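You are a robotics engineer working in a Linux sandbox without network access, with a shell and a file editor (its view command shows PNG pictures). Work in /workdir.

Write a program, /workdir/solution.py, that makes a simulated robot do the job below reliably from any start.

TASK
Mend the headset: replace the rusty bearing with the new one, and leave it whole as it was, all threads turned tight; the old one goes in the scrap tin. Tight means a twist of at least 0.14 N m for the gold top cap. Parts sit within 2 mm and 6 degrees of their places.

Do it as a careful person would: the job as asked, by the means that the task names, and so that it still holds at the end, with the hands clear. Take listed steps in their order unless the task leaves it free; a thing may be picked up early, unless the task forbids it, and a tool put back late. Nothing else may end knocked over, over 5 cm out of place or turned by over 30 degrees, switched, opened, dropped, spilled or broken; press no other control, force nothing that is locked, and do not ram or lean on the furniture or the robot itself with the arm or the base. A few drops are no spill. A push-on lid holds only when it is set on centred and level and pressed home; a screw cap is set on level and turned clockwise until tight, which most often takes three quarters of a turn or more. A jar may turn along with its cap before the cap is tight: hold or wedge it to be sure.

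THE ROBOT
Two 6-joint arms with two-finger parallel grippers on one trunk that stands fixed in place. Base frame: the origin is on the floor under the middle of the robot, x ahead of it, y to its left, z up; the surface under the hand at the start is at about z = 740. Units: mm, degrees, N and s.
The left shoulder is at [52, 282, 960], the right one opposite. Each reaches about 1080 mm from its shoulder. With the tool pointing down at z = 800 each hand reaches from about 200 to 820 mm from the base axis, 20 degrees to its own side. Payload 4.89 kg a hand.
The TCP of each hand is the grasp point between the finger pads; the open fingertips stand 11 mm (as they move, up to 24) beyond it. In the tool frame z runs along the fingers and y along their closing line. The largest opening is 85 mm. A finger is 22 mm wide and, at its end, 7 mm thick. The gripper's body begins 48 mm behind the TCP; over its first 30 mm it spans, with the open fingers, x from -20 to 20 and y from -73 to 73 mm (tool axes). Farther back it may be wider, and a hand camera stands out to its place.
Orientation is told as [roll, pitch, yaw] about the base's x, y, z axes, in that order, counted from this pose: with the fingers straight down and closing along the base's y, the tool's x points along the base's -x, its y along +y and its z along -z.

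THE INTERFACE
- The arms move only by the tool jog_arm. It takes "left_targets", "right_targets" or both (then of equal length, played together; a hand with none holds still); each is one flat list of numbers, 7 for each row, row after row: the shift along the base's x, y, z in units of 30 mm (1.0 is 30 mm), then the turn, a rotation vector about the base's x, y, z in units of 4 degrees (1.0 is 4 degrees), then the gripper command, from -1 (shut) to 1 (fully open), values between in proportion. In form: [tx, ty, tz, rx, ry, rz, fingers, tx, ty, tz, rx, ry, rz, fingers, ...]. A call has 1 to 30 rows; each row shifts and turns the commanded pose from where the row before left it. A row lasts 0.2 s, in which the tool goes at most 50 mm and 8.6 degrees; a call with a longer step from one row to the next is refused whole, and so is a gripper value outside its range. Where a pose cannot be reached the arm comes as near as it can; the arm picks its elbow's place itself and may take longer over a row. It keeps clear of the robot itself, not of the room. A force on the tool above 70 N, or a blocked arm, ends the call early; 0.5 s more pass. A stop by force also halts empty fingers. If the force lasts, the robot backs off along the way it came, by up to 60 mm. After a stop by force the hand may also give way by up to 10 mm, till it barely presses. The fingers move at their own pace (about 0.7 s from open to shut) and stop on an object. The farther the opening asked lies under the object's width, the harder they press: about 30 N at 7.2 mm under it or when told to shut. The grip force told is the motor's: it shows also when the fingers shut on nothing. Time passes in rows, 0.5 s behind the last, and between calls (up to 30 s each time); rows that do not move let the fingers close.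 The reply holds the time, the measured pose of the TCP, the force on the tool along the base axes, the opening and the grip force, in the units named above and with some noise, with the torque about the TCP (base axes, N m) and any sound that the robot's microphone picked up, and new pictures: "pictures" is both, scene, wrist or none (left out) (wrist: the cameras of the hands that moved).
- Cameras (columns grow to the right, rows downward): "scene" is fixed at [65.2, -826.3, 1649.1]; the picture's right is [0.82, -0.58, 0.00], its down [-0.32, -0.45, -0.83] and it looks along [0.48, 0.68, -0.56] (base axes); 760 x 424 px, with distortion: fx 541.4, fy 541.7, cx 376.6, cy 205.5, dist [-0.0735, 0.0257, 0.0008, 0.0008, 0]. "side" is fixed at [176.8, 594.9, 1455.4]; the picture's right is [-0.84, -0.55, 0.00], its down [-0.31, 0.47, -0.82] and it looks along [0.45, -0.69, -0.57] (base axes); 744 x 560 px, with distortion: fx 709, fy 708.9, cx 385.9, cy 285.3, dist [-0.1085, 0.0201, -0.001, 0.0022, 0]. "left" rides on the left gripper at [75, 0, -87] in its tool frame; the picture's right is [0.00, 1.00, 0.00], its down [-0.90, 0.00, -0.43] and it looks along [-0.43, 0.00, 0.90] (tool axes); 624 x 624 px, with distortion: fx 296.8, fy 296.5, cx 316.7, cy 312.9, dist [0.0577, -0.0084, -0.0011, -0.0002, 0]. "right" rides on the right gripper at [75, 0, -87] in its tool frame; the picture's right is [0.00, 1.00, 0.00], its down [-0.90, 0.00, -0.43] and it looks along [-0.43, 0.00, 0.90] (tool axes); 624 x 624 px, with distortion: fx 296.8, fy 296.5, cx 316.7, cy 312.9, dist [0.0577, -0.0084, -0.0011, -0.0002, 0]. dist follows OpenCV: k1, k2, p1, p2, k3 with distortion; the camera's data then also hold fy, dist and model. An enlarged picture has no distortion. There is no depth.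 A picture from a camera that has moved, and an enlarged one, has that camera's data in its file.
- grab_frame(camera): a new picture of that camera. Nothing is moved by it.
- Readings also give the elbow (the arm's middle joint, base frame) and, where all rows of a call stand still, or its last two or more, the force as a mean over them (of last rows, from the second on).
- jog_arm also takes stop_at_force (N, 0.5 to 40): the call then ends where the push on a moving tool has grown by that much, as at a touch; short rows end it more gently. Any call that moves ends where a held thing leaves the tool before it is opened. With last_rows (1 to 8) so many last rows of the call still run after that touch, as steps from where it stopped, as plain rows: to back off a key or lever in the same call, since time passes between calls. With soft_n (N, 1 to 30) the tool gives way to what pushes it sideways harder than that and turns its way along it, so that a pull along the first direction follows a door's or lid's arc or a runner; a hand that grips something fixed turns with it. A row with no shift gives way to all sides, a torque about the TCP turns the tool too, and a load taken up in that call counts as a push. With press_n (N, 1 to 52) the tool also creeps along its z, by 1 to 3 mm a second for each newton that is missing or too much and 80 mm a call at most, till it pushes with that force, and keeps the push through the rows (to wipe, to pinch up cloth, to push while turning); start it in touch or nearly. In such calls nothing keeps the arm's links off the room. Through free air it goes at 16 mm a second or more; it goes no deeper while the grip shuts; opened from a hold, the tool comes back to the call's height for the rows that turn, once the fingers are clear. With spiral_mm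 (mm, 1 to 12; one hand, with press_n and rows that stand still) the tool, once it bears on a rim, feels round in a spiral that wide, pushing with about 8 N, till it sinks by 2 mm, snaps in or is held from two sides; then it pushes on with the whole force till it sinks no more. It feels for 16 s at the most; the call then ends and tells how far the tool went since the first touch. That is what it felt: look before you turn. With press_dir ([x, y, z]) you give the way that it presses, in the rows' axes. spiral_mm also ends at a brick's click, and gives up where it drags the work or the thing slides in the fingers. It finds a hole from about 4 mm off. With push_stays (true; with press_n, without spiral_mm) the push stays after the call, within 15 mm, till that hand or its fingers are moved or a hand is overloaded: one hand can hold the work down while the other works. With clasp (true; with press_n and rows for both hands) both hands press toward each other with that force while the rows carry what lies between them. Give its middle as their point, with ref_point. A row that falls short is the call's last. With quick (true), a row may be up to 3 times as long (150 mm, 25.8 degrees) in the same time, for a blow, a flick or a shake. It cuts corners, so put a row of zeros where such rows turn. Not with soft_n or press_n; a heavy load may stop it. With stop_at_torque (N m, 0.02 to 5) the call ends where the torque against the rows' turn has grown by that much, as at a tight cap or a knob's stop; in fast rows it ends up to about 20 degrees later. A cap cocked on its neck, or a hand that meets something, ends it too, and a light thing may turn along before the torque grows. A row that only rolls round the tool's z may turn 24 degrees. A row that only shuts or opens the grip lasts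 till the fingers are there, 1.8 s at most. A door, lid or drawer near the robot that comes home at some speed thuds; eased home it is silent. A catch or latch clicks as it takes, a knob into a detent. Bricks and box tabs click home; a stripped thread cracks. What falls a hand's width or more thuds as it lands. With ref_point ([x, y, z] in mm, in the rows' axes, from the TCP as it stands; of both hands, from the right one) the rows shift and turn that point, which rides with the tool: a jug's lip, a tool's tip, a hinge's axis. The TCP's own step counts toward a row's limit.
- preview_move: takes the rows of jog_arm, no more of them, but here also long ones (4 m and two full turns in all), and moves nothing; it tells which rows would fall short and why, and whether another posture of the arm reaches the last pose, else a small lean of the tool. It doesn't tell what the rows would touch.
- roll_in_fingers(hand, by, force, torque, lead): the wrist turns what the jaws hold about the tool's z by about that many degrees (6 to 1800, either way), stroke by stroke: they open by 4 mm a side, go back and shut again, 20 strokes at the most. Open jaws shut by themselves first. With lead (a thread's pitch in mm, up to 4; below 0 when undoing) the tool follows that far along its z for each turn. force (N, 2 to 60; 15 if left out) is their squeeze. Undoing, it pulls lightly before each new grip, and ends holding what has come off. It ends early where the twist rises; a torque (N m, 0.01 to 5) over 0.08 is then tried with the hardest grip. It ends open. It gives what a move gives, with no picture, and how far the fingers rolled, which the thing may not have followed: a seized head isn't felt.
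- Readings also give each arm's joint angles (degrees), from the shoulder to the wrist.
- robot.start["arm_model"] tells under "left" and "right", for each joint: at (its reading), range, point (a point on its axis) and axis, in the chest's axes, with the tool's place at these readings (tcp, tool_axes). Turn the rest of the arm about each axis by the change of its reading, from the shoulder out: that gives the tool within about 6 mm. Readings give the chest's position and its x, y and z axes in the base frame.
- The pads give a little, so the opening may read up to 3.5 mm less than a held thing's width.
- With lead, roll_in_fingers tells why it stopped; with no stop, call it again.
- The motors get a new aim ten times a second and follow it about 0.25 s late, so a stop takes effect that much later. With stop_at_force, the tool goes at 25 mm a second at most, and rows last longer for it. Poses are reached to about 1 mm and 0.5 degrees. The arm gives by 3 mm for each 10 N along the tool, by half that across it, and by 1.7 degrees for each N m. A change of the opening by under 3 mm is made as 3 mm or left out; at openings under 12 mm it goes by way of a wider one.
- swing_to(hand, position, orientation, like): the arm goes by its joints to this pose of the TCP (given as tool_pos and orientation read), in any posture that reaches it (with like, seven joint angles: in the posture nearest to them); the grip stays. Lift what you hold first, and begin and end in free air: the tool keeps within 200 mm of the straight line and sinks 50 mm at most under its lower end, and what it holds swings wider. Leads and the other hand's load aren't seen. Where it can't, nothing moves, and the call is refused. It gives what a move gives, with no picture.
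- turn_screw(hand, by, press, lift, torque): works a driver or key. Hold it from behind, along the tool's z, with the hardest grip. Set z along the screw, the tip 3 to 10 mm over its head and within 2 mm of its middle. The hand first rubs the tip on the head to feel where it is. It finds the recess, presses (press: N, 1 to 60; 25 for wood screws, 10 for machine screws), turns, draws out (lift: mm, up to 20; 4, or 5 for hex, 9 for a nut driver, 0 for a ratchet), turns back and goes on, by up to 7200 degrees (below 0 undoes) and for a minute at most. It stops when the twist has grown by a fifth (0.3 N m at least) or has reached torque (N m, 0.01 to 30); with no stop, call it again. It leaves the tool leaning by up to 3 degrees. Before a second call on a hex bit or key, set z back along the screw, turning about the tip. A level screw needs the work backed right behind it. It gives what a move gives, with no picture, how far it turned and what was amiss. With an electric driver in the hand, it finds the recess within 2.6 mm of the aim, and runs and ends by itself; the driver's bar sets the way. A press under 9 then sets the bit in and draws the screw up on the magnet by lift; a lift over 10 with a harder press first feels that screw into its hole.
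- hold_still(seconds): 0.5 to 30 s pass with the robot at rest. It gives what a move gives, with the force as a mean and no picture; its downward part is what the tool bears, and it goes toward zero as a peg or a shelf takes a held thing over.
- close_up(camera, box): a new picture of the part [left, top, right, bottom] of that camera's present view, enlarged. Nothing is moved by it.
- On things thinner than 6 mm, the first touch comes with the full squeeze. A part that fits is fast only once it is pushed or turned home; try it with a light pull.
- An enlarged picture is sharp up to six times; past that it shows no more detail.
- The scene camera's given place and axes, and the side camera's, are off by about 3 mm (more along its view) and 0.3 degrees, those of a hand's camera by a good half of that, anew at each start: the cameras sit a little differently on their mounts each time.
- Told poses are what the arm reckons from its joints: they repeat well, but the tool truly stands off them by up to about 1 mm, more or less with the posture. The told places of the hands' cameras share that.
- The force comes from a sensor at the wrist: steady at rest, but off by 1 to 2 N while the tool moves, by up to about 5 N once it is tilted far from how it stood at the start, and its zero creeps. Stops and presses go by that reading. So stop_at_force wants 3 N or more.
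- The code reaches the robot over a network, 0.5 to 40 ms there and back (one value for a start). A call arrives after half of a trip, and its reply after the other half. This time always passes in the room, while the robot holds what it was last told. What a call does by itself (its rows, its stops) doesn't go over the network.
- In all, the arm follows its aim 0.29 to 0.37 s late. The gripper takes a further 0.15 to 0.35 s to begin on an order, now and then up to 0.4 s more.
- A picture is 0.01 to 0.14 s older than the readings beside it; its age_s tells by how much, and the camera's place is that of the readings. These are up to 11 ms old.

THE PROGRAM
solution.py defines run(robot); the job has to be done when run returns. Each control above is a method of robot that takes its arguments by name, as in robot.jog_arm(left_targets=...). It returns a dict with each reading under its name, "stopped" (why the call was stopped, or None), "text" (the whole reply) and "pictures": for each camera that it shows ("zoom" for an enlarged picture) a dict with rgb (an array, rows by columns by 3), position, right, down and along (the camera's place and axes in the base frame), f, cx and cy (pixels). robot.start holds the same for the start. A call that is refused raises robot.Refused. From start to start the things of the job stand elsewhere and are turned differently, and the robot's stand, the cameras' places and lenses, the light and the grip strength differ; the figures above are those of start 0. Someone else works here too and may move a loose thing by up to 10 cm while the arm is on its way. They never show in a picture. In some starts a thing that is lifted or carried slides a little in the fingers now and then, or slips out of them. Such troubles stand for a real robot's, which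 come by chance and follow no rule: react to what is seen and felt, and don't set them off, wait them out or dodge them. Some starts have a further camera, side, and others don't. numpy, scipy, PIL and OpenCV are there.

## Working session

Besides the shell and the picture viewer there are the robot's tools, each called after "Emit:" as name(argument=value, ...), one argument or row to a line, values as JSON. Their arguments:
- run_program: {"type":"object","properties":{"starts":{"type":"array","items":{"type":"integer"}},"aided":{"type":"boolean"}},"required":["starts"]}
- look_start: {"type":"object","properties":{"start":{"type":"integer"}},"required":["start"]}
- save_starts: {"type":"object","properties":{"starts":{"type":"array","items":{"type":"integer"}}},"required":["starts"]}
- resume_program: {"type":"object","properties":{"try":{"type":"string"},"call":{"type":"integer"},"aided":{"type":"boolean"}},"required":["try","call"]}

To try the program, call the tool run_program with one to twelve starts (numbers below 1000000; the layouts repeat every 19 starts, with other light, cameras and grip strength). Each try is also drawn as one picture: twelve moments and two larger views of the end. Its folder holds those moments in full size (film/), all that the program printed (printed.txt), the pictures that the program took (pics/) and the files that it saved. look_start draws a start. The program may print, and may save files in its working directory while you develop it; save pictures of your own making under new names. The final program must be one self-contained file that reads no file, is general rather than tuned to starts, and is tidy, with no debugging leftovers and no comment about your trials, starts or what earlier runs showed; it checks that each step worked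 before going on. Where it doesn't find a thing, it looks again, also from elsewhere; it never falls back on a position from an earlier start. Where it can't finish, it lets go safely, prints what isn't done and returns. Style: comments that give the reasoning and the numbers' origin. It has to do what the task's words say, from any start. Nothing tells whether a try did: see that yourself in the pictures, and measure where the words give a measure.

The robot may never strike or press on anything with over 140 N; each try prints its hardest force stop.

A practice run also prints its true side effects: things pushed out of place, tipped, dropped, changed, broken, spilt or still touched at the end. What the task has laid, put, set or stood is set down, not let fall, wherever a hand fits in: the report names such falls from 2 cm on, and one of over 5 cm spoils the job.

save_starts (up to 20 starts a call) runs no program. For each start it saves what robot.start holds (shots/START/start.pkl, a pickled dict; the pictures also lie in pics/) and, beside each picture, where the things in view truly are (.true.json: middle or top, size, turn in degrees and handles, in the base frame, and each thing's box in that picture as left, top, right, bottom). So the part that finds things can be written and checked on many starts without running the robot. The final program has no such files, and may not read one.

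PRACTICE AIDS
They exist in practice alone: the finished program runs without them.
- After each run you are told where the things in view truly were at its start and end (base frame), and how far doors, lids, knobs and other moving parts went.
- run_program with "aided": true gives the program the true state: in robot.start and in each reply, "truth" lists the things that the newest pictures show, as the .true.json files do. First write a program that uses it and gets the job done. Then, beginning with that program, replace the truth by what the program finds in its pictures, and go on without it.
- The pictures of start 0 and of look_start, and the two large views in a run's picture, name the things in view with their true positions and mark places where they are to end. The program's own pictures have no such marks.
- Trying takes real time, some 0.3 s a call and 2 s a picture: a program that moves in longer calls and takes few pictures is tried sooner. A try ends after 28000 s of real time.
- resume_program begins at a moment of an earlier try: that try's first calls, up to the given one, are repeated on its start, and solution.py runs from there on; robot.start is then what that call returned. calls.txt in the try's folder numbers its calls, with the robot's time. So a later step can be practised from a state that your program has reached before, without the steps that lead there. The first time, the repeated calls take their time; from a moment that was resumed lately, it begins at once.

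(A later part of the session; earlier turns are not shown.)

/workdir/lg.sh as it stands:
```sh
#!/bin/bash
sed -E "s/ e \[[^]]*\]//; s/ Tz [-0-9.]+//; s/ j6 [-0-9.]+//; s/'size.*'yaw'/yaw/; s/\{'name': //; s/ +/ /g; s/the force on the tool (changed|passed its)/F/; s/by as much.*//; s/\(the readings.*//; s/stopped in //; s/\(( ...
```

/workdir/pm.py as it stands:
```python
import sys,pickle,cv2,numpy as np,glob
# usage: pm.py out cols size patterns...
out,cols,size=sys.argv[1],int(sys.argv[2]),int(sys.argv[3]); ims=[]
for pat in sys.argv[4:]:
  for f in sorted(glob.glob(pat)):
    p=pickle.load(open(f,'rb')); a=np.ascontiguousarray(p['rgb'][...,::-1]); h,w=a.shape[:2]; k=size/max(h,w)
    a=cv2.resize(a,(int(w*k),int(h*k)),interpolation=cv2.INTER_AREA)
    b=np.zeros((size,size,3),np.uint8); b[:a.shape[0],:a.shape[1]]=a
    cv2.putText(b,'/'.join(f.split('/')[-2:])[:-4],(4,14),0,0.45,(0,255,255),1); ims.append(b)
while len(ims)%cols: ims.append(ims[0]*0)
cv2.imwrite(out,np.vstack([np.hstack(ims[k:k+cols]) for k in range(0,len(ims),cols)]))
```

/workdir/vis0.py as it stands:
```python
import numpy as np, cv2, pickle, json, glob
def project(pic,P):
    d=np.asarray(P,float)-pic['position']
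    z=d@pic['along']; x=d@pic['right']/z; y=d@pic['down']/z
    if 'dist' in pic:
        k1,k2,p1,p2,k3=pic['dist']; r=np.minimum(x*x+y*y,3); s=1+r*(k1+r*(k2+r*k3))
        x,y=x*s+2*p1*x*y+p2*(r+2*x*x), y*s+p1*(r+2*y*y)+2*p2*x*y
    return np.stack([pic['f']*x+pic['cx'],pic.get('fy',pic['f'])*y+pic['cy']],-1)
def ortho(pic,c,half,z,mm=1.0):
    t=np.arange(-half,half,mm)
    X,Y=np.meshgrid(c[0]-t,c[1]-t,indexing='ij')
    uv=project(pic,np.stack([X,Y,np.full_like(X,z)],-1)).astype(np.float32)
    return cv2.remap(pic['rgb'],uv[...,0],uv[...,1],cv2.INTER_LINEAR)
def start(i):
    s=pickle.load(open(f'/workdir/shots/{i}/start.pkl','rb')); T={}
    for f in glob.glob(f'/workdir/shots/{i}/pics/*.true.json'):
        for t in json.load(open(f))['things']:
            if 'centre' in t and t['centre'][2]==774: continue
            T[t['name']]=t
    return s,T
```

```bash
cd /workdir; for s in 0 6 4 9; do echo == $s; ./lg.sh runs/009_start$s | grep -v -E "turned|more|screw|^None|^\[|sg |pull|^stopped|_put| put |bottom|fitted|above" | sed -E "s/ o \[[^]]*\]//; s/abs \[[^]]*\]//" | cut -c1-110 | head -75; done
```

```text
== 0
hand left {'left': np.float64(735.307821361218), 'right': np.float64(743.5978965289763)}
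 11.0 touch cap [605.4 24.7 958.6] F [-0.6 0. 0.9] w 0.0 row 6 : F 
 cap held rel [ -0.8 -0.4 -25.1]  -21.0 0
 cap carried rel [ 3.1 1.6 -19.6]  -25.0 22
 74.2 down [529.7 -31.6 935.9] F [ 0.1 -0.1 1. ] w 33.9 row 4 : F 
 81.4 shut stem [604.9 25. 911.8] F [0.1 0.4 0.3] w 36.9 
 82.8 lifted [605. 25.2 958.4] F [ 0.2 0.1 -1.2] w 36.9 
 stem held rel [-32. -2.2 -9.4]  -87.0 1
 stem carried rel [-31.8 -2.2 -8.6]  -87.0 1
 89.1 down [465. -60. 768.1] F [ 0.3 -0.4 -0.3] w 36.9 row 7 : F 
 97.1 shut sleeve [604.9 24.7 892.4] F [0.4 0.9 0.3] w 34.5 
 98.8 lifted [604.6 25.1 954.8] F [ 0.2 0.3 -0.3] w 34.5 
 sleeve held rel [ 0.4 -0.1 -16.8]  -89.0 0
 sleeve carried rel [ -0.3 0.4 -16.6]  -89.0 0
 104.8 down [464.6 110.5 763.8] F [ 0.1 -0.2 0.8] w 34.5 row 6 : F 
 113.1 shut cover [605.3 25.4 878.2] F [-0.1 0. 0.2] w 45.6 
 114.7 lifted [605.1 25.2 951.7] F [ 0.1 0. -0.4] w 45.6 
 cover held rel [ -0.1 -0.2 -15.7]  -88.0 0
 cover carried rel [ 0. 0. -15.7]  -88.0 0
 120.3 down [464.7 24.9 762.2] F [0.2 0.4 1.2] w 45.6 row 6 : F 
 129.9 touch tube [605.5 25.3 877.3] F [0. 0.2 0.9] w 44.4 row 8 : F 
 132.6 shut rusty [605.1 24.9 877.8] F [0.5 0.1 0.1] w 41.7 
 134.4 lifted [604.9 24.9 956.6] F [ 0.2 0.1 -0.6] w 41.7 
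 rusty held rel [ 0.1 0.1 -22.6]  -88.0 0
 rusty carried rel [ 0.6 0. -23.2]  -87.0 1
 141.9 down [ 677.8 -126.9 770.3] F [0.1 0.2 0.8] w 41.7 row 7 : F 
 152.0 shut new [587.6 -87.4 781.4] F [ 0.3 -0.1 0.3] w 41.1 
 153.1 lifted [587.7 -87.5 811.5] F [ 0.4 0.3 -0.4] w 41.1 
 new held rel [ 0.3 -0.5 -19.5]  -90.0 0
 new over rel [ 0.2 0. -19. ]  -90.0 0
 155.5 over [604.8 25. 954. ] F [ 0. 0.5 -0.2] w 41.1 
 159.8 slid on [606.1 24.8 877.7] F [-0.2 0.1 0.6] w 41.1 row 17 : F 
 170.1 shut cover [465.1 25.2 763.2] F [0.4 0. 0.4] w 45.6 
 171.1 lifted [465.3 24.9 793.3] F [ 0.1 0.2 -0.3] w 45.6 
 cover held rel [ -0.3 0.1 -17.3]  -89.0 0
 cover over rel [ -0.4 0.1 -17.9]  -89.0 0
 173.5 over [605.4 24.9 952.9] F [-0.2 0.3 -0.7] w 45.6 
 177.6 slid on [605.1 24.9 880. ] F [0.1 0.6 0.8] w 45.6 row 16 : F 
 187.6 shut sleeve [465.3 110.2 765.2] F [0.2 0.3 0.2] w 34.5 
 188.7 lifted [465. 110. 794.7] F [ 0.1 0.2 -0.5] w 34.5 
 sleeve held rel [ -1. 0. -17.7]  -89.0 0
 sleeve over rel [ -0.1 -0.5 -17.5]  -90.0 0
 191.3 over [604.1 24.5 955.5] F [-0.3 0.2 -0.1] w 34.5 
 193.4 slid on [605. 24.8 933.4] F [ 0.7 1. -0.5] w 34.5 row 8 : F 
 203.6 shut stem [465.3 -60.3 768. ] F [-0.2 0.5 0.1] w 36.3 
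 204.7 lifted [465.2 -60.2 798.2] F [-0.1 0.3 -1.4] w 36.3 
 stem held rel [-32.2 -1.8 -8.2]  -87.0 0
 206.0 DROP [500.1 -38.6 894.4] F [-0.6 0. 0. ] w 22.8 row 5 : the held thing left the tool; the commanded pos
row 5 : the held thing left the tool; the commanded pose is now the measured one
 lost stem 'short black stem', 'centre': [464.0, -55.0, 760.0], yaw: -81.0, 'tilt': 0, 'foot_top_z': [740.0, 7
 217.1 shut stem [495.9 -49.9 768.5] F [-0.2 0.4 0.3] w 36.3 
 218.1 lifted [495.8 -49.9 797.9] F [ 0.3 0.5 -1.6] w 36.3 
 stem held rel [-31.8 -5.1 -8.9]  -81.0 0
 stem over rel [-32.1 0. -9.1]  -90.0 0
 220.8 over [605.1 25. 959.1] F [ 0.2 0.3 -1.1] w 36.3 
 222.9 slid on [605.2 25. 935.9] F [-0.6 0.3 -1.6] w 36.3 row 8 : F 
MOVED cap
 236.8 shut cap [512.8 -57.3 766.5] F [-0.2 0.6 2.8] w 34.5 
 237.8 lifted [512.9 -57.4 795.3] F [ 0.1 0.6 -0.5] w 34.5 
 cap held rel [ 0.1 -0.6 -16.3]  -36.0 21
 cap over rel [ 1.3 -1.7 -16.8]  -36.0 21
 240.3 over [604.7 24.7 964.8] F [-0.4 0.3 -0.2] w 34.5 
 245.7 cap in [605. 24.8 945.5] F [0.1 0.2 1.2] w 34.5 
cap 'gold top cap', 'centre': [-1108.0, 1393.0, 17.0], yaw: 142.0, 'tilt': 90, 'foot_top_z': [-4.0, 39.0]}
stem 'short black stem', 'centre': [554.0, 34.0, 763.0], yaw: -59.0, 'tilt': 91, 'foot_top_z': [740.0, 786.0]}
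sleeve 'red steerer sleeve', 'centre': [605.0, 25.0, 876.0], yaw: -86.0, 'tilt': 0, 'foot_top_z': [868.0, 883.
cover 'black bearing cover', 'centre': [605.0, 25.0, 863.0], yaw: -89.0, 'tilt': 0, 'foot_top_z': [857.0, 868.
rusty 'rusty bearing', 'centre': [678.0, -127.0, 748.0], yaw: -88.0, 'tilt': 0, 'foot_top_z': [744.0, 752.0]}
new 'new bearing', 'centre': [605.0, 25.0, 855.0], yaw: -89.0, 'tilt': 0, 'foot_top_z': [851.0, 859.0]}
== 6
hand right {'left': np.float64(895.2837539015214), 'right': np.float64(572.024435529046)}
 12.4 touch cap [ 554.2 -225.2 957.4] F [-0.3 0. 0.4] w 0.0 row 7 : F 
 cap held rel [ 0.1 0. -24.6]  -52.0 0
 cap carried rel [ 5.9 1.9 -15.1]  -52.0 36
 79.3 down [ 478.2 -281. 933.6] F [ 0.8 0. -0.3] w 33.9 row 4 : F 
 87.0 shut stem [ 555.2 -225.2 911.9] F [ 0.6 -0.3 -0.6] w 36.7 
 88.5 lifted [ 554.9 -225.1 958.5] F [ 0.6 -0.6 -3. ] w 36.7 
 stem held rel [-31.9 -0.9 -8.5]  -88.0 1
 stem carried rel [-32.1 -1.1 -9.6]  -88.0 1
 94.8 down [ 415. -310. 769.2] F [-0.1 -0.7 -1.4] w 36.7 row 6 : F 
 103.5 shut sleeve [ 555. -224.9 892.6] F [-0.1 -0.4 -0.1] w 34.4 
 105.2 lifted [ 555.2 -224.8 955.1] F [ 0.3 -0.4 -1.3] w 34.4 
 sleeve held rel [ -0.2 -0.2 -17.1]  -90.0 0
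 sleeve carried rel [ 0.5 -0.1 -16.8]  -90.0 0
 111.6 down [ 415.5 -139.7 764.6] F [ 0.5 -0.9 1.1] w 34.4 row 7 : F 
 120.0 shut cover [ 554.6 -224.9 877.9] F [ 0.6 -0.4 0.2] w 45.6 
 121.7 lifted [ 554.9 -225. 951.7] F [ 0.9 -0.6 -0.4] w 45.6 
 cover held rel [ 0.1 0. -15.7]  -90.0 0
 cover carried rel [ 0.5 0. -15.2]  -89.0 0
 127.7 down [ 415.2 -224.9 761.6] F [ 0.7 -0.2 0.4] w 45.6 row 6 : F 
 137.4 touch tube [ 555. -225.2 875.9] F [-0.5 -0.1 0.5] w 44.5 row 8 : F 
 140.4 shut rusty [ 555.2 -225.2 876.9] F [ 0.1 0.4 -0.3] w 41.2 
 142.2 DROP [ 555.5 -225.3 955.7] F [ 0.5 -0.7 0.1] w 30.5 row 6 : the held thing left the tool; the commanded
row 6 : the held thing left the tool; the commanded pose is now the measured one
 lost rusty 'rusty bearing', 'centre': [555.0, -225.0, 857.0], yaw: -89.0, 'tilt': 6, 'foot_top_z': [851.0, 86
 153.8 touch tube [ 555.1 -225.1 876.1] F [0.1 0. 0.9] w 44.5 row 8 : F 
 156.0 shut rusty [ 554.8 -225. 876.8] F [ 0.8 -0.5 -0.3] w 42.0 
 157.9 lifted [ 554.8 -224.8 955.7] F [ 0.5 -0.7 -1.1] w 41.7 
 rusty held rel [ 0.2 -0.2 -18.7]  -89.0 6
 rusty carried rel [ 0.5 0.1 -19.5]  -89.0 6
 165.6 down [ 631.5 -373.9 769.3] F [ 1.2 -0.4 1.3] w 41.7 row 7 : F 
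 177.6 shut new [ 537.6 -337.2 781.4] F [ 0.6 -0.3 0.5] w 41.2 
 178.7 lifted [ 537.8 -337.8 811.3] F [ 0. -0.3 -0.5] w 41.2 
 new held rel [ 0.2 -0.2 -19.3]  -90.0 0
 new over rel [ 0.6 0.2 -18.6]  -90.0 0
 181.3 over [ 554.4 -225.2 952.6] F [-0.5 -0.6 -0.3] w 41.2 
 185.6 slid on [ 554.9 -225.2 876.8] F [0.8 0.2 1. ] w 41.2 row 17 : F 
 196.8 shut cover [ 415.9 -224.5 762.5] F [ 0.7 0. -0.1] w 45.6 
 197.9 lifted [ 415.5 -224.5 792.8] F [-0.5 -0.9 -0.8] w 45.6 
 cover held rel [ 0.5 0.5 -16.8]  -90.0 1
 cover over rel [ 0. 0. -16.]  -90.0 1
 200.4 over [ 555. -225. 952.] F [ 0.1 -0.2 -0.2] w 45.6 
 204.5 slid on [ 555.6 -224.9 881.1] F [-0.4 -0.5 0.8] w 45.6 row 16 : F 
 215.5 shut sleeve [ 416.2 -140. 765.4] F [-0.2 -0.1 -0.4] w 34.4 
 216.6 lifted [ 415.8 -140.2 795.2] F [ 0.4 -0.1 -1.3] w 34.4 
 sleeve held rel [ -0.8 0.2 -18.2]  -90.0 0
 sleeve over rel [ -0.6 0.1 -17.4]  -89.0 0
 219.4 over [ 555.6 -225.1 955.4] F [0.7 0. 0.4] w 34.4 
 222.9 slid on [ 555.5 -224.8 893.5] F [-0.8 -0.1 5. ] w 34.4 
 234.4 shut stem [ 415.7 -310. 768.8] F [ 0. -0.3 0.7] w 36.7 
 235.4 lifted [ 415.5 -310.2 798.3] F [ 0.6 -0.6 -1.7] w 36.7 
 stem held rel [-32.5 -0.8 -9.3]  -88.0 0
 stem over rel [-32.7 0.2 -8.3]  -90.0 0
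 238.2 over [ 554.7 -224.2 958.3] F [ 0.2 -0.7 -0.7] w 36.7 
 240.9 slid on [ 555.6 -225. 911.8] F [ 3. -1. 7.] w 36.4 
 251.3 shut cap [ 454.4 -255.3 832.6] F [-4.6 -1.5 6.5] w 0.0 
 252.4 DROP [ 453.7 -255.5 860.1] F [-2.7 -0.9 -2.3] w 0.0 
 lost cap 'gold top cap', 'centre': [454.0, -256.0, 750.0], yaw: 159.0, 'tilt': 180, 'foot_top_z': [740.0, 759
Traceback (most recent call last):
 File "solution.py", line 141, in persist
 if not held: grab(k)
 ~~~~^^^
 File "solution.py", line 118, in grab
 else: a.dz(30,step=15)
 ~~~~^^^^^^^^^^^^
 File "solution.py", line 38, in dz
 def dz(s,d,**kw): return s.go(s.p+[0,0,d],**kw)
 ~~~~^^^^^^^^^^^^^^^^^^
 File "solution.py", line 35, in go
 s.jog(rows[:30],**kw); rows=rows[30:]
 ~~~~~^^^^^^^^^^^^^^^^
 File "solution.py", line 23, in jog
 s.show('DROP'); print(s.last['stopped']); print([l for l in s.last['text'].split('\n') if 'sound' in l or 'he
 ^^^^^^^^^^^^^^^
<run_path>.Dropped
== 4
hand left {'left': np.float64(914.8646675050327), 'right': np.float64(976.509476727278)}
 11.4 touch cap [854.8 74.7 957.3] F [-0.7 0. 0.4] w 0.0 row 7 : F 
 cap held rel [ 1.2 -0.9 -24.8]  -26.0 0
 cap carried rel [ 5.1 -0.1 -20.8]  -25.0 19
 79.2 down [717.2 -92.9 770.8] F [-0.5 0. 1.4] w 33.8 row 7 : F 
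 87.6 shut stem [854.9 75.4 911.7] F [-2.3 1.1 3.5] w 37.2 
 89.1 lifted [855. 75.1 957.9] F [-0.3 -0.1 -1.3] w 37.2 
 stem held rel [-31. -8.1 -8.9]  -76.0 1
 stem carried rel [-31.3 -8.7 -8.7]  -76.0 1
 95.5 down [715.4 -9.6 768.5] F [-0.8 -0.2 1. ] w 37.2 row 7 : F 
 103.1 shut sleeve [855.2 75.3 893.3] F [-0.4 3.1 0.2] w 34.6 
 104.7 lifted [855. 74.6 955.6] F [-0.5 0.1 -0.5] w 34.6 
 sleeve held rel [ 0. -0.6 -17.6]  -89.0 0
 sleeve carried rel [ -0.1 0. -17.3]  -89.0 0
 111.2 down [714.9 160.2 765.2] F [-0.2 0. 1. ] w 34.6 row 6 : F 
 119.6 shut cover [855. 75.3 878.6] F [-0.3 0.8 0.5] w 45.6 
 121.3 lifted [855.2 75.2 951.3] F [-0.7 -0.1 -0.5] w 45.6 
 cover held rel [ -0.2 -0.2 -16.3]  -90.0 0
 cover carried rel [ 0. -0.9 -16.7]  -90.0 0
 127.3 down [715.2 74.8 761.9] F [-0.6 -0.1 1.3] w 45.6 row 6 : F 
 137.1 touch tube [855.1 75. 876.3] F [-0.1 0.2 1.4] w 44.8 row 8 : F 
 139.9 shut rusty [855.4 75.4 876.8] F [-0.2 0.4 0.3] w 41.4 
 141.8 lifted [855.4 75.1 955.8] F [-0.3 0.2 0.6] w 41.4 
 rusty held rel [ -0.4 -1.1 -21.8]  -89.0 0
 rusty carried rel [ 8.1 -5.4 -20.3]  -92.0 24
 149.6 down [918. -82.6 775.6] F [-0.2 0.1 0.3] w 41.4 row 7 : F 
 160.5 shut new [838.1 -36.9 860.7] F [-0.2 0.6 0.6] w 0.0 
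 161.6 DROP [837.7 -36.5 890. ] F [-0.6 0.2 0.1] w 0.0 
 lost new 'new bearing', 'centre': [838.0, -37.0, 762.0], yaw: -90.0, 'tilt': 0, 'foot_top_z': [758.0, 766.0]}
 175.1 shut new [838.7 -36.8 782. ] F [0.4 3.4 0.7] w 41.4 
 176.2 lifted [838.5 -37.4 811.5] F [-0.1 0.3 -0.4] w 41.4 
 new held rel [ -0.5 -1.6 -19.5]  -90.0 0
 new over rel [ -0.5 -1. -20.3]  -90.0 0
 178.7 over [854.5 75. 954.3] F [-0.4 0. 0. ] w 41.4 
 183.3 slid on [855.3 74.8 878.1] F [-0.3 0.5 1.5] w 41.0 row 17 : F 
 194.3 shut cover [714.7 74.3 762.8] F [-0.9 0. 0.5] w 45.6 
 195.4 lifted [715.1 74.2 793.2] F [-0.4 -0.2 0. ] w 45.6 
 cover held rel [ -0.1 -0.2 -17.2]  -90.0 1
 cover over rel [ 0. -0.4 -17.1]  -90.0 1
 197.9 over [855. 75.4 952.1] F [-0.5 0.1 -0.3] w 45.6 
 201.8 slid on [854.8 75.7 879.4] F [-0.6 0.2 5.9] w 45.6 
 212.5 shut sleeve [715.2 160.3 765.1] F [-0.4 -0.3 -0.3] w 34.6 
 213.6 lifted [714.6 160. 794.8] F [-0.9 0.1 0.6] w 34.6 
 sleeve held rel [ 0.4 0. -16.8]  -89.0 0
 sleeve over rel [ -0.7 -0.7 -17.5]  -89.0 0
 216.3 over [854.7 74.7 955.5] F [-0.7 0.3 0.4] w 34.6 
 218.5 slid on [855. 75.3 933. ] F [-0.4 0.5 0. ] w 34.6 row 8 : F 
 229.3 shut stem [716.1 -10.2 769.1] F [0.1 0. 0.8] w 36.9 
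 230.3 lifted [716. -10. 798.4] F [-0.2 0. -1.5] w 36.9 
 stem held rel [-31. -8. -8.4]  -77.0 0
 stem over rel [-32. 0. -9.3]  -91.0 0
 233.2 over [855. 75. 958.3] F [ 0.1 -0.1 -1. ] w 36.9 
 235.3 slid on [855.3 75.2 936.7] F [-1. 0.1 0.9] w 36.9 row 7 : F 
 245.9 shut cap [720.2 -93.5 764.7] F [-0.3 0.2 0.2] w 35.3 
 247.0 lifted [719.7 -93.3 794.6] F [-0.1 0. 0.4] w 35.3 
 cap held rel [ -0.7 0.3 -15.6]  -29.0 29
 cap over rel [ -0.7 0.3 -15.8]  -29.0 29
 249.9 over [854.7 74.7 965.8] F [-0.5 -0.1 0.2] w 35.3 
 255.6 cap in [855.1 74.8 947.1] F [0.7 0.2 3. ] w 35.0 
cap 'gold top cap', 'centre': [745.0, 57.0, 741.0], yaw: -109.0, 'tilt': 0, 'foot_top_z': [732.0, 751.0]}
stem 'short black stem', 'centre': [841.0, 46.0, 903.0], yaw: -26.0, 'tilt': 1, 'foot_top_z': [881.0, 924.0]}
sleeve 'red steerer sleeve', 'centre': [855.0, 75.0, 876.0], yaw: -105.0, 'tilt': 0, 'foot_top_z': [868.0, 883
cover 'black bearing cover', 'centre': [855.0, 75.0, 862.0], yaw: -97.0, 'tilt': 0, 'foot_top_z': [857.0, 868.
rusty 'rusty bearing', 'centre': [926.0, -88.0, 748.0], yaw: -90.0, 'tilt': 0, 'foot_top_z': [744.0, 752.0]}
new 'new bearing', 'centre': [855.0, 75.0, 855.0], yaw: -97.0, 'tilt': 0, 'foot_top_z': [851.0, 859.0]}
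== 9
hand left {'left': np.float64(807.1139944270574), 'right': np.float64(823.613425101944)}
 10.9 touch cap [705.4 24.8 957.4] F [-0.6 -0.8 1.7] w 0.0 row 7 : F 
 cap held rel [ 0.3 -0.1 -24.3]  -24.0 0
 cap carried rel [ 5.1 2.8 -23.9]  -25.0 21
 77.8 down [627.4 -34.5 918.1] F [-0.9 0.1 0.5] w 34.8 
 84.3 shut stem [704.9 24.7 912. ] F [-0.5 -0.8 0.8] w 36.8 
 85.7 lifted [705.2 25.1 958.4] F [-0.8 0. -1.4] w 36.8 
 stem held rel [-32.2 -0.1 -9.4]  -89.0 1
 stem carried rel [-31.9 -0.2 -9. ]  -89.0 1
 91.8 down [565.1 -60.2 769.1] F [-0.3 0.2 -1.2] w 36.8 row 6 : F 
 99.4 shut sleeve [704.9 25.2 893. ] F [-0.5 0.3 0.6] w 34.5 
 101.1 lifted [704.9 24.9 955.2] F [-0.5 0.4 -0.8] w 34.5 
 sleeve held rel [ 0.1 0.1 -17.2]  -89.0 0
 sleeve carried rel [ 0.8 -0.6 -16.9]  -89.0 0
 107.3 down [564.9 110. 764.7] F [-0.4 -0.2 0.1] w 34.5 row 7 : F 
 115.7 shut cover [704.5 25.1 878.3] F [-0.7 0.4 0.6] w 45.5 
 117.4 lifted [704.8 25.4 952.1] F [-0.4 0.2 -0.6] w 45.5 
 cover held rel [ 1.2 -0.4 -16.1]  -90.0 0
 cover carried rel [ 0.8 0.2 -15.7]  -90.0 0
 123.2 down [565.4 24.5 761.8] F [-1.4 0.2 0.5] w 45.5 row 7 : F 
 132.8 touch tube [705.5 25.2 876.3] F [-0.5 0.5 0.7] w 44.5 row 8 : F 
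 135.5 shut rusty [705.2 24.9 876.8] F [-1. 0.4 0.3] w 41.2 
 137.3 lifted [704.5 24.8 955.5] F [-0.4 -0.2 -0.6] w 41.2 
 rusty held rel [ -0.5 0.2 -21.5]  -90.0 0
 rusty carried rel [ -0.2 0.6 -21.7]  -90.0 0
 144.7 down [ 781.1 -111.1 769.5] F [-0.6 0.3 0.3] w 41.2 row 6 : F 
 155.7 shut new [716.9 -90. 778.8] F [ 0. -0.3 0.7] w 0.0 row 1 : the held thing left the tool; the commanded 
 156.8 DROP [716. -90.2 809. ] F [-0.9 0.4 -0.5] w 0.0 
 lost new 'new bearing', 'centre': [684.0, -87.0, 763.0], yaw: -125.0, 'tilt': 8, 'foot_top_z': [756.0, 771.0]
 170.3 shut new [684.3 -87. 779.8] F [-0.8 -0.7 0.3] w 42.0 
 171.3 lifted [683.8 -86.8 809.6] F [-1. 0.3 -0.4] w 42.0 
 new held rel [ 0.2 -0.2 -16.6]  -126.0 8
 new over rel [ 0.1 0.7 -15.9]  -126.0 8
 173.8 over [704.9 25.3 953.9] F [-1.2 -0.8 -0.9] w 42.0 
 178.2 slid on [705.5 25.6 876.9] F [-1. 0.2 0.8] w 42.0 row 17 : F 
 188.7 shut cover [565.9 24.6 762.7] F [-0.5 0. -0.1] w 45.5 
 189.7 lifted [565.8 25.5 792.9] F [-0.6 -0.3 -0.7] w 45.5 
 cover held rel [ 0.2 -0.5 -16.9]  -90.0 0
 cover over rel [ 0.4 -0.2 -16.6]  -90.0 0
 192.2 over [704.6 25.2 952.6] F [-1.2 0.2 -0.4] w 45.5 
 194.2 slid on [704.9 25.4 930.8] F [-3.5 0.8 6.4] w 45.5 row 7 : F 
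 204.1 shut sleeve [564.8 110.1 765.1] F [-0.7 0.5 0.8] w 34.5 
 205.1 lifted [564.6 110.1 795.1] F [-1. 0.3 -1.1] w 34.5 
 sleeve held rel [ 0.4 -0.1 -18.1]  -89.0 0
 sleeve over rel [ 0.3 0.6 -17.3]  -89.0 0
 207.8 over [704.7 24.4 955.3] F [-1. 0.5 -0.1] w 34.5 
 209.7 slid on [704.6 24.8 933.3] F [-0.5 -0.2 0.6] w 34.5 row 7 : F 
 220.0 shut stem [565.4 -58.9 768.8] F [-0.8 0.1 0.7] w 36.5 
 221.0 lifted [565.3 -59.5 798.7] F [-0.7 0. -1.6] w 36.5 
 stem held rel [-32.3 -0.5 -8.7]  -89.0 0
 stem over rel [-32.6 0.5 -8.6]  -90.0 0
 223.7 over [704.6 24.5 958.6] F [-1.3 -0.5 -2. ] w 36.5 
 225.7 slid on [705.3 24.5 937. ] F [-0.7 -0.1 0.4] w 36.5 row 7 : F 
 237.5 shut cap [ 624.9 -134.3 767.8] F [-1. 0. 2.1] w 35.2 
 238.5 lifted [ 625. -134.3 796.1] F [-1.1 -0.2 -1.2] w 35.2 
 cap held rel [ 1. 0.3 -17.1]  166.0 7
 cap over rel [ -1. -0.4 -17.9]  166.0 6
 242.0 over [680. 1.4 966.9] F [-5.7 -3.3 0.6] w 35.2 row 11 : F limit at 78 N 
 247.3 cap in [704.5 25.4 949.6] F [-0.9 -0.1 0.9] w 35.2 row 10 : F 
cap 'gold top cap', 'centre': [705.0, 25.0, 928.0], yaw: -46.0, 'tilt': 0, 'foot_top_z': [919.0, 938.0]}
stem 'short black stem', 'centre': [675.0, 37.0, 905.0], yaw: -112.0, 'tilt': 1, 'foot_top_z': [884.0, 927.0]}
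sleeve 'red steerer sleeve', 'centre': [705.0, 25.0, 878.0], yaw: -102.0, 'tilt': 2, 'foot_top_z': [870.0, 886
cover 'black bearing cover', 'centre': [705.0, 25.0, 865.0], yaw: -85.0, 'tilt': 3, 'foot_top_z': [857.0, 872.
rusty 'rusty bearing', 'centre': [781.0, -111.0, 748.0], yaw: -90.0, 'tilt': 0, 'foot_top_z': [744.0, 752.0]}
new 'new bearing', 'centre': [706.0, 25.0, 857.0], yaw: -128.0, 'tilt': 5, 'foot_top_z': [851.0, 863.0]}
```

```bash
cd /workdir; cat > col1.py <<'E'
import pickle,glob,cv2,numpy as np
from vis0 import project
np.set_printoptions(suppress=True,precision=2,linewidth=200)
def L(s,n,i=0): return pickle.load(open(sorted(glob.glob(f'runs/009_start{s}/*_{n}.pkl'))[i],'rb'))
for s in (0,3,4,6,9,12,16):
    p=L(s,'tin'); print(s,[(t['centre']) for t in p['truth'] if t['name']=='scrap tin' and 'centre' in t],p['tool'][0])
def feats(rgb,s=1.0):
    a=np.log(cv2.GaussianBlur(rgb.astype(np.float32),(0,0),s)+6)
    return np.dstack([a[...,0]-a[...,1],a[...,2]-a[...,1],a[...,1]])
ims=[]
for s,n in ((16,'rusty_held'),(3,'rusty_carried'),(6,'rusty_above'),(3,'new_above'),(16,'new_over'),(0,'new_fitted')):
    w=np.median(feats(L(s,'survey')['rgb'])[50:200,250:500].reshape(-1,3),0)
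    p=L(s,n); F=(feats(p['rgb'])-w)[180:540,140:500]
    row=[p['rgb'][180:540,140:500,::-1]]+[cv2.applyColorMap(np.clip(128+F[...,c]*k+o,0,255).astype(np.uint8),cv2.COLORMAP_JET) for c,k,o in ((0,128,0),(1,128,0),(2,80,80))]
    ims.append(np.vstack(row))
cv2.imwrite('v/a.png',cv2.resize(np.hstack(ims),None,fx=.9,fy=.9))
p=L(16,'rusty_held'); w=np.median(feats(L(16,'survey')['rgb'])[50:200,250:500].reshape(-1,3),0); F=feats(p['rgb'])-w
print('rusty col'); print(np.c_[np.arange(305,500,6),F[305:500:6,312]])
p=L(16,'new_above'); F=feats(p['rgb'])-w; print(np.c_[np.arange(245,295,3),F[245:295:3,315]])
p=L(16,'new_fitted'); F=feats(p['rgb'])-w; print(F[[170,190,205],[280,300,300]])
E
python3 col1.py
```

```text
0 [[678.0, -127.0, 754.0]] [ 677.4 -126.6  845.3]
3 [[682.0, 41.0, 754.0]] [682.3  41.5 844.8]
4 [[927.0, -88.0, 754.0]] [918.1 -82.6 850.2]
6 [[631.0, -374.0, 754.0]] [ 631.  -374.2  844.1]
9 [[781.0, -111.0, 754.0]] [ 781.4 -111.   844.2]
12 [[632.0, -91.0, 754.0]] [632.3 -90.8 845.4]
16 [[665.0, 13.0, 754.0]] [665.3  13.1 845.2]
rusty col
[[305.     0.15   0.05  -0.8 ]
 [311.     0.17   0.06  -0.8 ]
 [317.     0.39  -0.07  -1.29]
 [323.     0.42  -0.08  -1.28]
 [329.     0.44  -0.12  -1.16]
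 [335.     0.23   0.06  -0.93]
 [341.     0.04   0.16  -1.03]
 [347.     0.34  -0.03  -0.77]
 [353.    -0.14   0.29  -0.15]
 [359.    -0.15   0.3   -0.48]
 [365.    -0.3    0.38  -3.03]
 [371.    -0.19   0.31  -2.38]
 [377.    -0.18   0.3   -2.43]
 [383.    -0.14   0.3   -0.71]
 [389.    -0.12   0.26  -0.5 ]
 [395.    -0.1    0.27  -0.61]
 [401.    -0.1    0.26  -0.69]
 [407.    -0.1    0.25  -0.69]
 [413.    -0.11   0.27  -0.77]
 [419.    -0.1    0.22  -0.28]
 [425.     0.13  -0.14  -1.02]
 [431.     0.12  -0.13  -0.91]
 [437.     0.04  -0.01  -0.3 ]
 [443.     0.13  -0.19  -0.86]
 [449.     0.05  -0.03  -0.19]
 [455.     0.02   0.02  -0.12]
 [461.     0.29   0.17  -2.6 ]
 [467.     0.36   0.12  -2.6 ]
 [473.     0.41   0.2   -2.53]
 [479.     0.31   0.06  -1.81]
 [485.     0.04   0.18  -1.42]
 [491.     0.33  -0.1   -1.45]
 [497.    -0.03   0.05   0.16]]
[[245.    -0.01   0.01  -0.33]
 [248.    -0.01   0.03  -0.42]
 [251.     0.13  -0.11  -1.09]
 [254.     0.13  -0.1   -1.09]
 [257.     0.12  -0.13  -1.02]
 [260.    -0.01   0.01  -0.42]
 [263.    -0.02   0.01  -0.3 ]
 [266.    -0.01   0.02  -0.37]
 [269.    -0.07   0.19  -0.32]
 [272.    -0.25   0.49  -0.2 ]
 [275.    -0.71   0.87  -0.42]
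 [278.    -0.74   0.88  -0.41]
 [281.    -0.3    0.55  -0.19]
 [284.    -0.13   0.29  -0.01]
 [287.     0.03   0.05  -0.63]
 [290.     0.05   0.02  -0.59]
 [293.     0.05   0.02  -0.55]]
[[-0.68  0.28 -0.53]
 [-0.38  0.24 -0.51]
 [-0.64  0.18 -0.57]]
```

View /workdir/v/a.png

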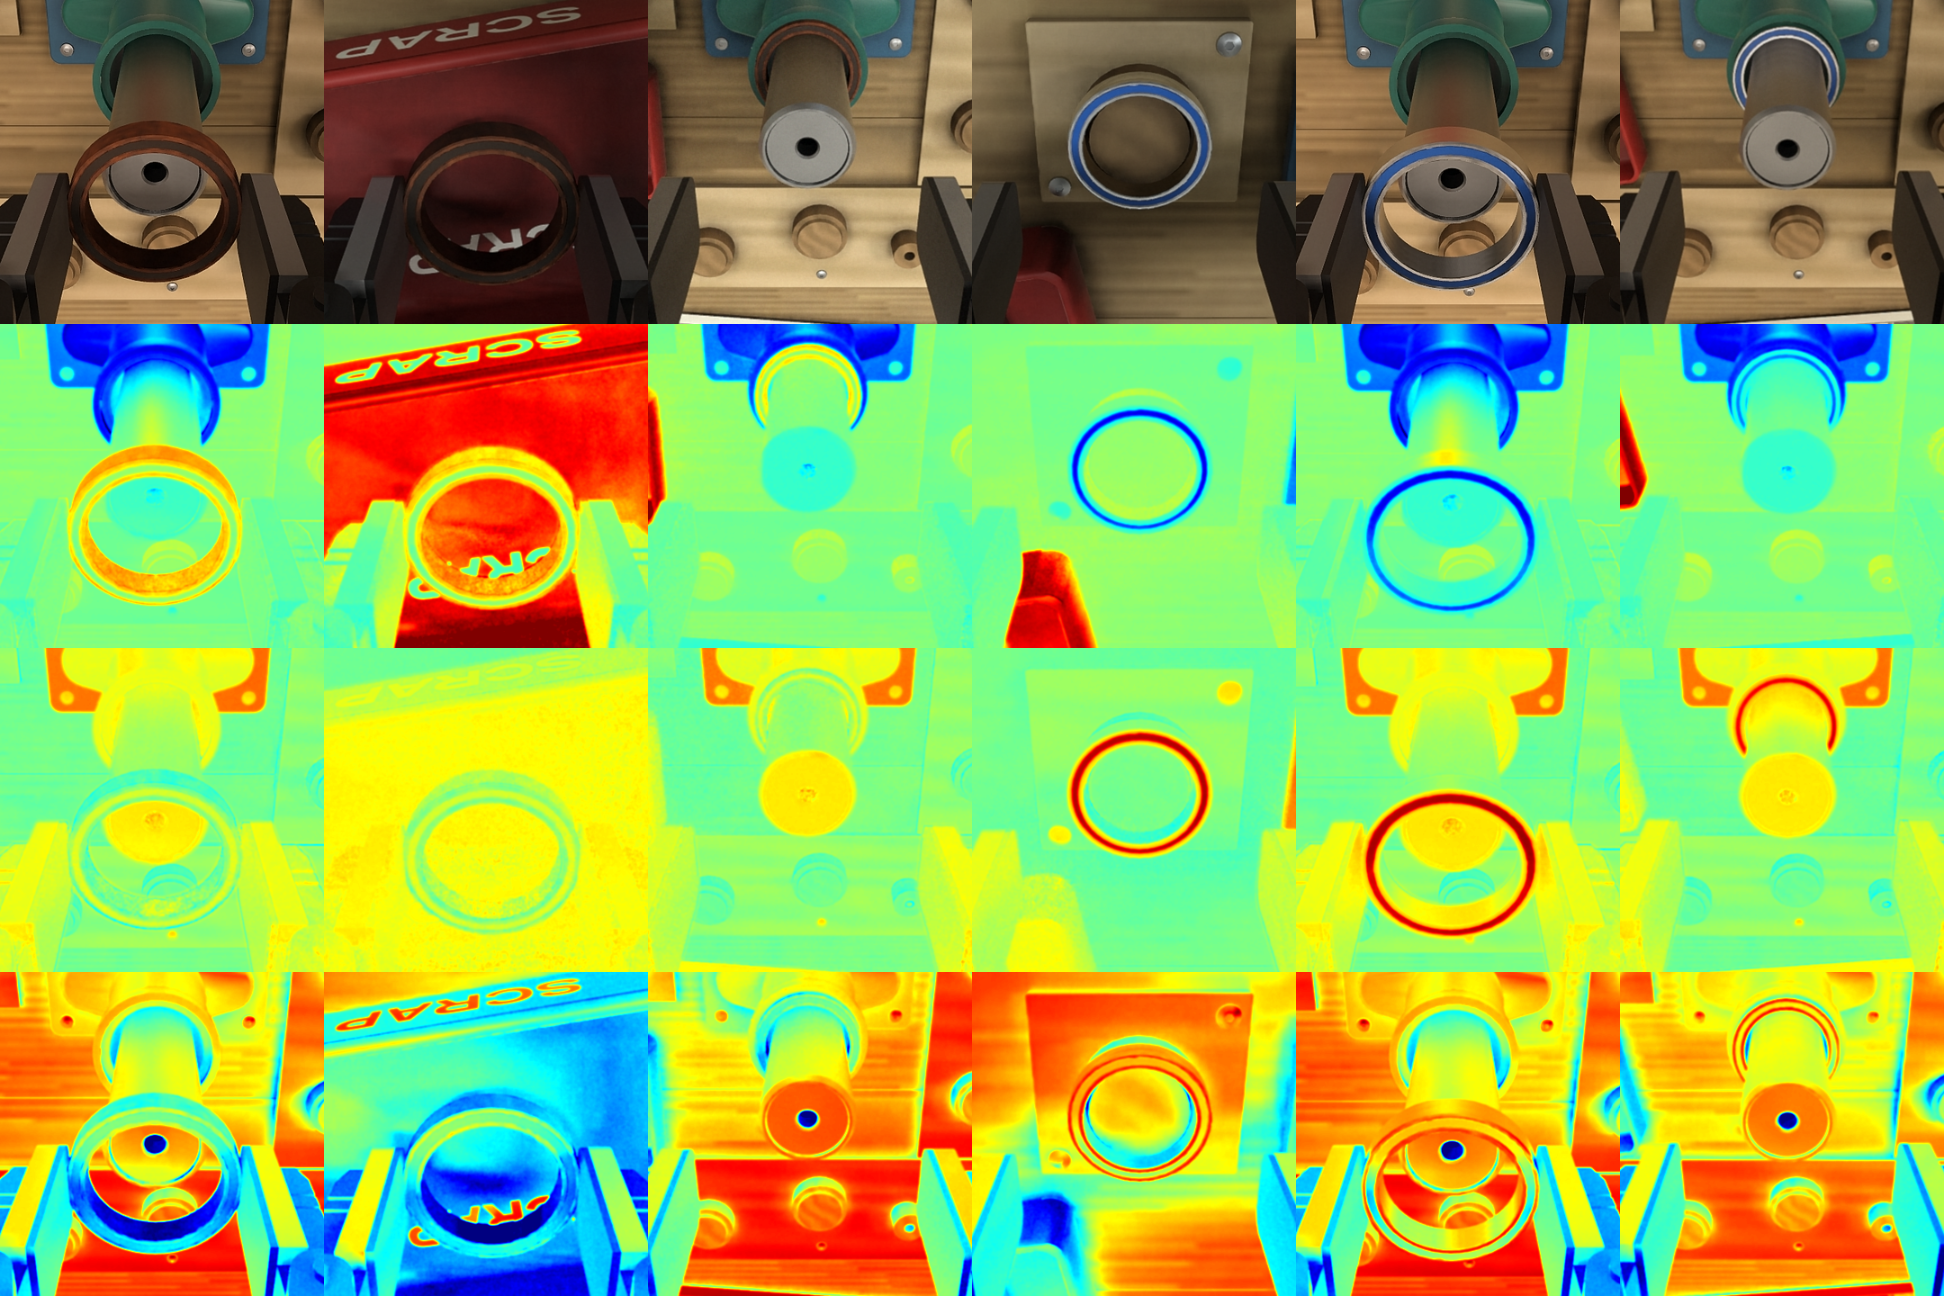

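```bash
cd /workdir; for s in 4 9; do echo == $s; grep -n -B4 -A2 "shut new" runs/009_start$s/printed.txt | head -9 | cut -c1-260; done; head -5 runs/009_start9/calls.txt | cut -c1-300; awk '{print}' runs/009_start9/calls.txt | grep -E " 1(4[5-9]|5[0-7])(\.[0-9]+)? ?s" | cut -c1-400; echo; grep -E " 1(5[0-9]|6[01])(\.[0-9]+)? ?s" runs/009_start4/calls.txt | cut -c1-400;  python3 pm.py v/a.png 4 480 'runs/009_start9/2[4-7]*.pkl' 'runs/009_start4/2[4-7]*.pkl'
```

```text
== 4
40-       rusty carried rel [  8.1  -5.4 -20.3] abs [926.0, -88.0, 764.0] -92.0 24
41- 149.6 down [918.  -82.6 775.6] e [0. 0. 0.] o [-12.6 -20.9   2.4] F [-0.2  0.1  0.3] Tz 0.03 w 41.4 j6 22.6 stopped in row 7 (left hand): the force on the tool changed by as much as was asked; the commanded pose now li
42-       rusty put rel [  8.2  -5.4 -62.4] abs [926.0, -88.0, 748.0] -90.0 0
43-       new above rel [   2.    -0.1 -213.3] abs [838.0, -37.0, 762.0] -90.0 0
44: 160.5 shut new [838.1 -36.9 860.7] e [ 0.   0.  19.8] o [-2.  -2.7  0.1] F [-0.2  0.6  0.6] Tz 0.0 w 0.0 j6 21.8 
45- 161.6 DROP [837.7 -36.5 890. ] e [-0.2  0.2  9.6] o [-2.  -2.7  0.1] F [-0.6  0.2  0.1] Tz -0.03 w 0.0 j6 21.8 
46-None
47-[]
48-   lost new {'name': 'new bearing', 'centre': [838.0, -37.0, 762.0], 'size': [41.0, 41.0, 8.0], 'yaw': -90.0, 'tilt': 0, 'foot_top_z': [758.0, 766.0]}
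== 9
40-       rusty carried rel [ -0.2   0.6 -21.7] abs [781.0, -111.0, 756.0] -90.0 0
41- 144.7 down [ 781.1 -111.1  769.5] e [0. 0. 0.] o [ 0.1 -0.1  0. ] F [-0.6  0.3  0.3] Tz -0.01 w 41.2 j6 27.8 stopped in row 6 (left hand): the force on the tool changed by as much as was asked; the commanded pose now li
42-       rusty put rel [  0.    0.  -56.8] abs [781.0, -111.0, 748.0] -90.0 0
43-       new above rel [-44.8  10.  -43.6] abs [689.0, -88.0, 762.0] -88.0 0
44: 155.7 shut new [716.9 -90.  778.8] e [0. 0. 0.] o [ 0.1 -1.   0. ] F [ 0.  -0.3  0.7] Tz -0.01 w 0.0 j6 28.7 stopped in row 1 (left hand): the held thing left the tool; the commanded pose is now the measured one
45- 156.8 DROP [716.  -90.2 809. ] e [-0.5 -0.1  0.1] o [ 0. -1.  0.] F [-0.9  0.4 -0.5] Tz -0.01 w 0.0 j6 28.8 
46-None
47-[]
48-   lost new {'name': 'new bearing', 'centre': [684.0, -87.0, 763.0], 'size': [41.0, 41.0, 8.0], 'yaw': -125.0, 'tilt': 8, 'foot_top_z': [756.0, 771.0]}
1 2.5 s jog_arm
2 4.7 s jog_arm
3 4.8 s grab_frame
4 6.2 s jog_arm
5 6.2 s close_up
106 145.9 s jog_arm
107 146.9 s jog_arm
108 146.9 s close_up
109 147.8 s jog_arm
110 147.8 s grab_frame
111 149.2 s jog_arm
112 150.7 s jog_arm
113 152.5 s jog_arm
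114 152.5 s close_up
115 153.8 s jog_arm
116 155.7 s jog_arm
117 156.8 s jog_arm

106 150.6 s jog_arm
107 151.5 s jog_arm
108 151.5 s close_up
109 152.4 s jog_arm
110 152.4 s grab_frame
111 153.3 s jog_arm
112 155.5 s jog_arm
113 157.1 s jog_arm
114 157.1 s close_up
115 159.0 s jog_arm
116 160.5 s jog_arm
117 161.6 s jog_arm
```

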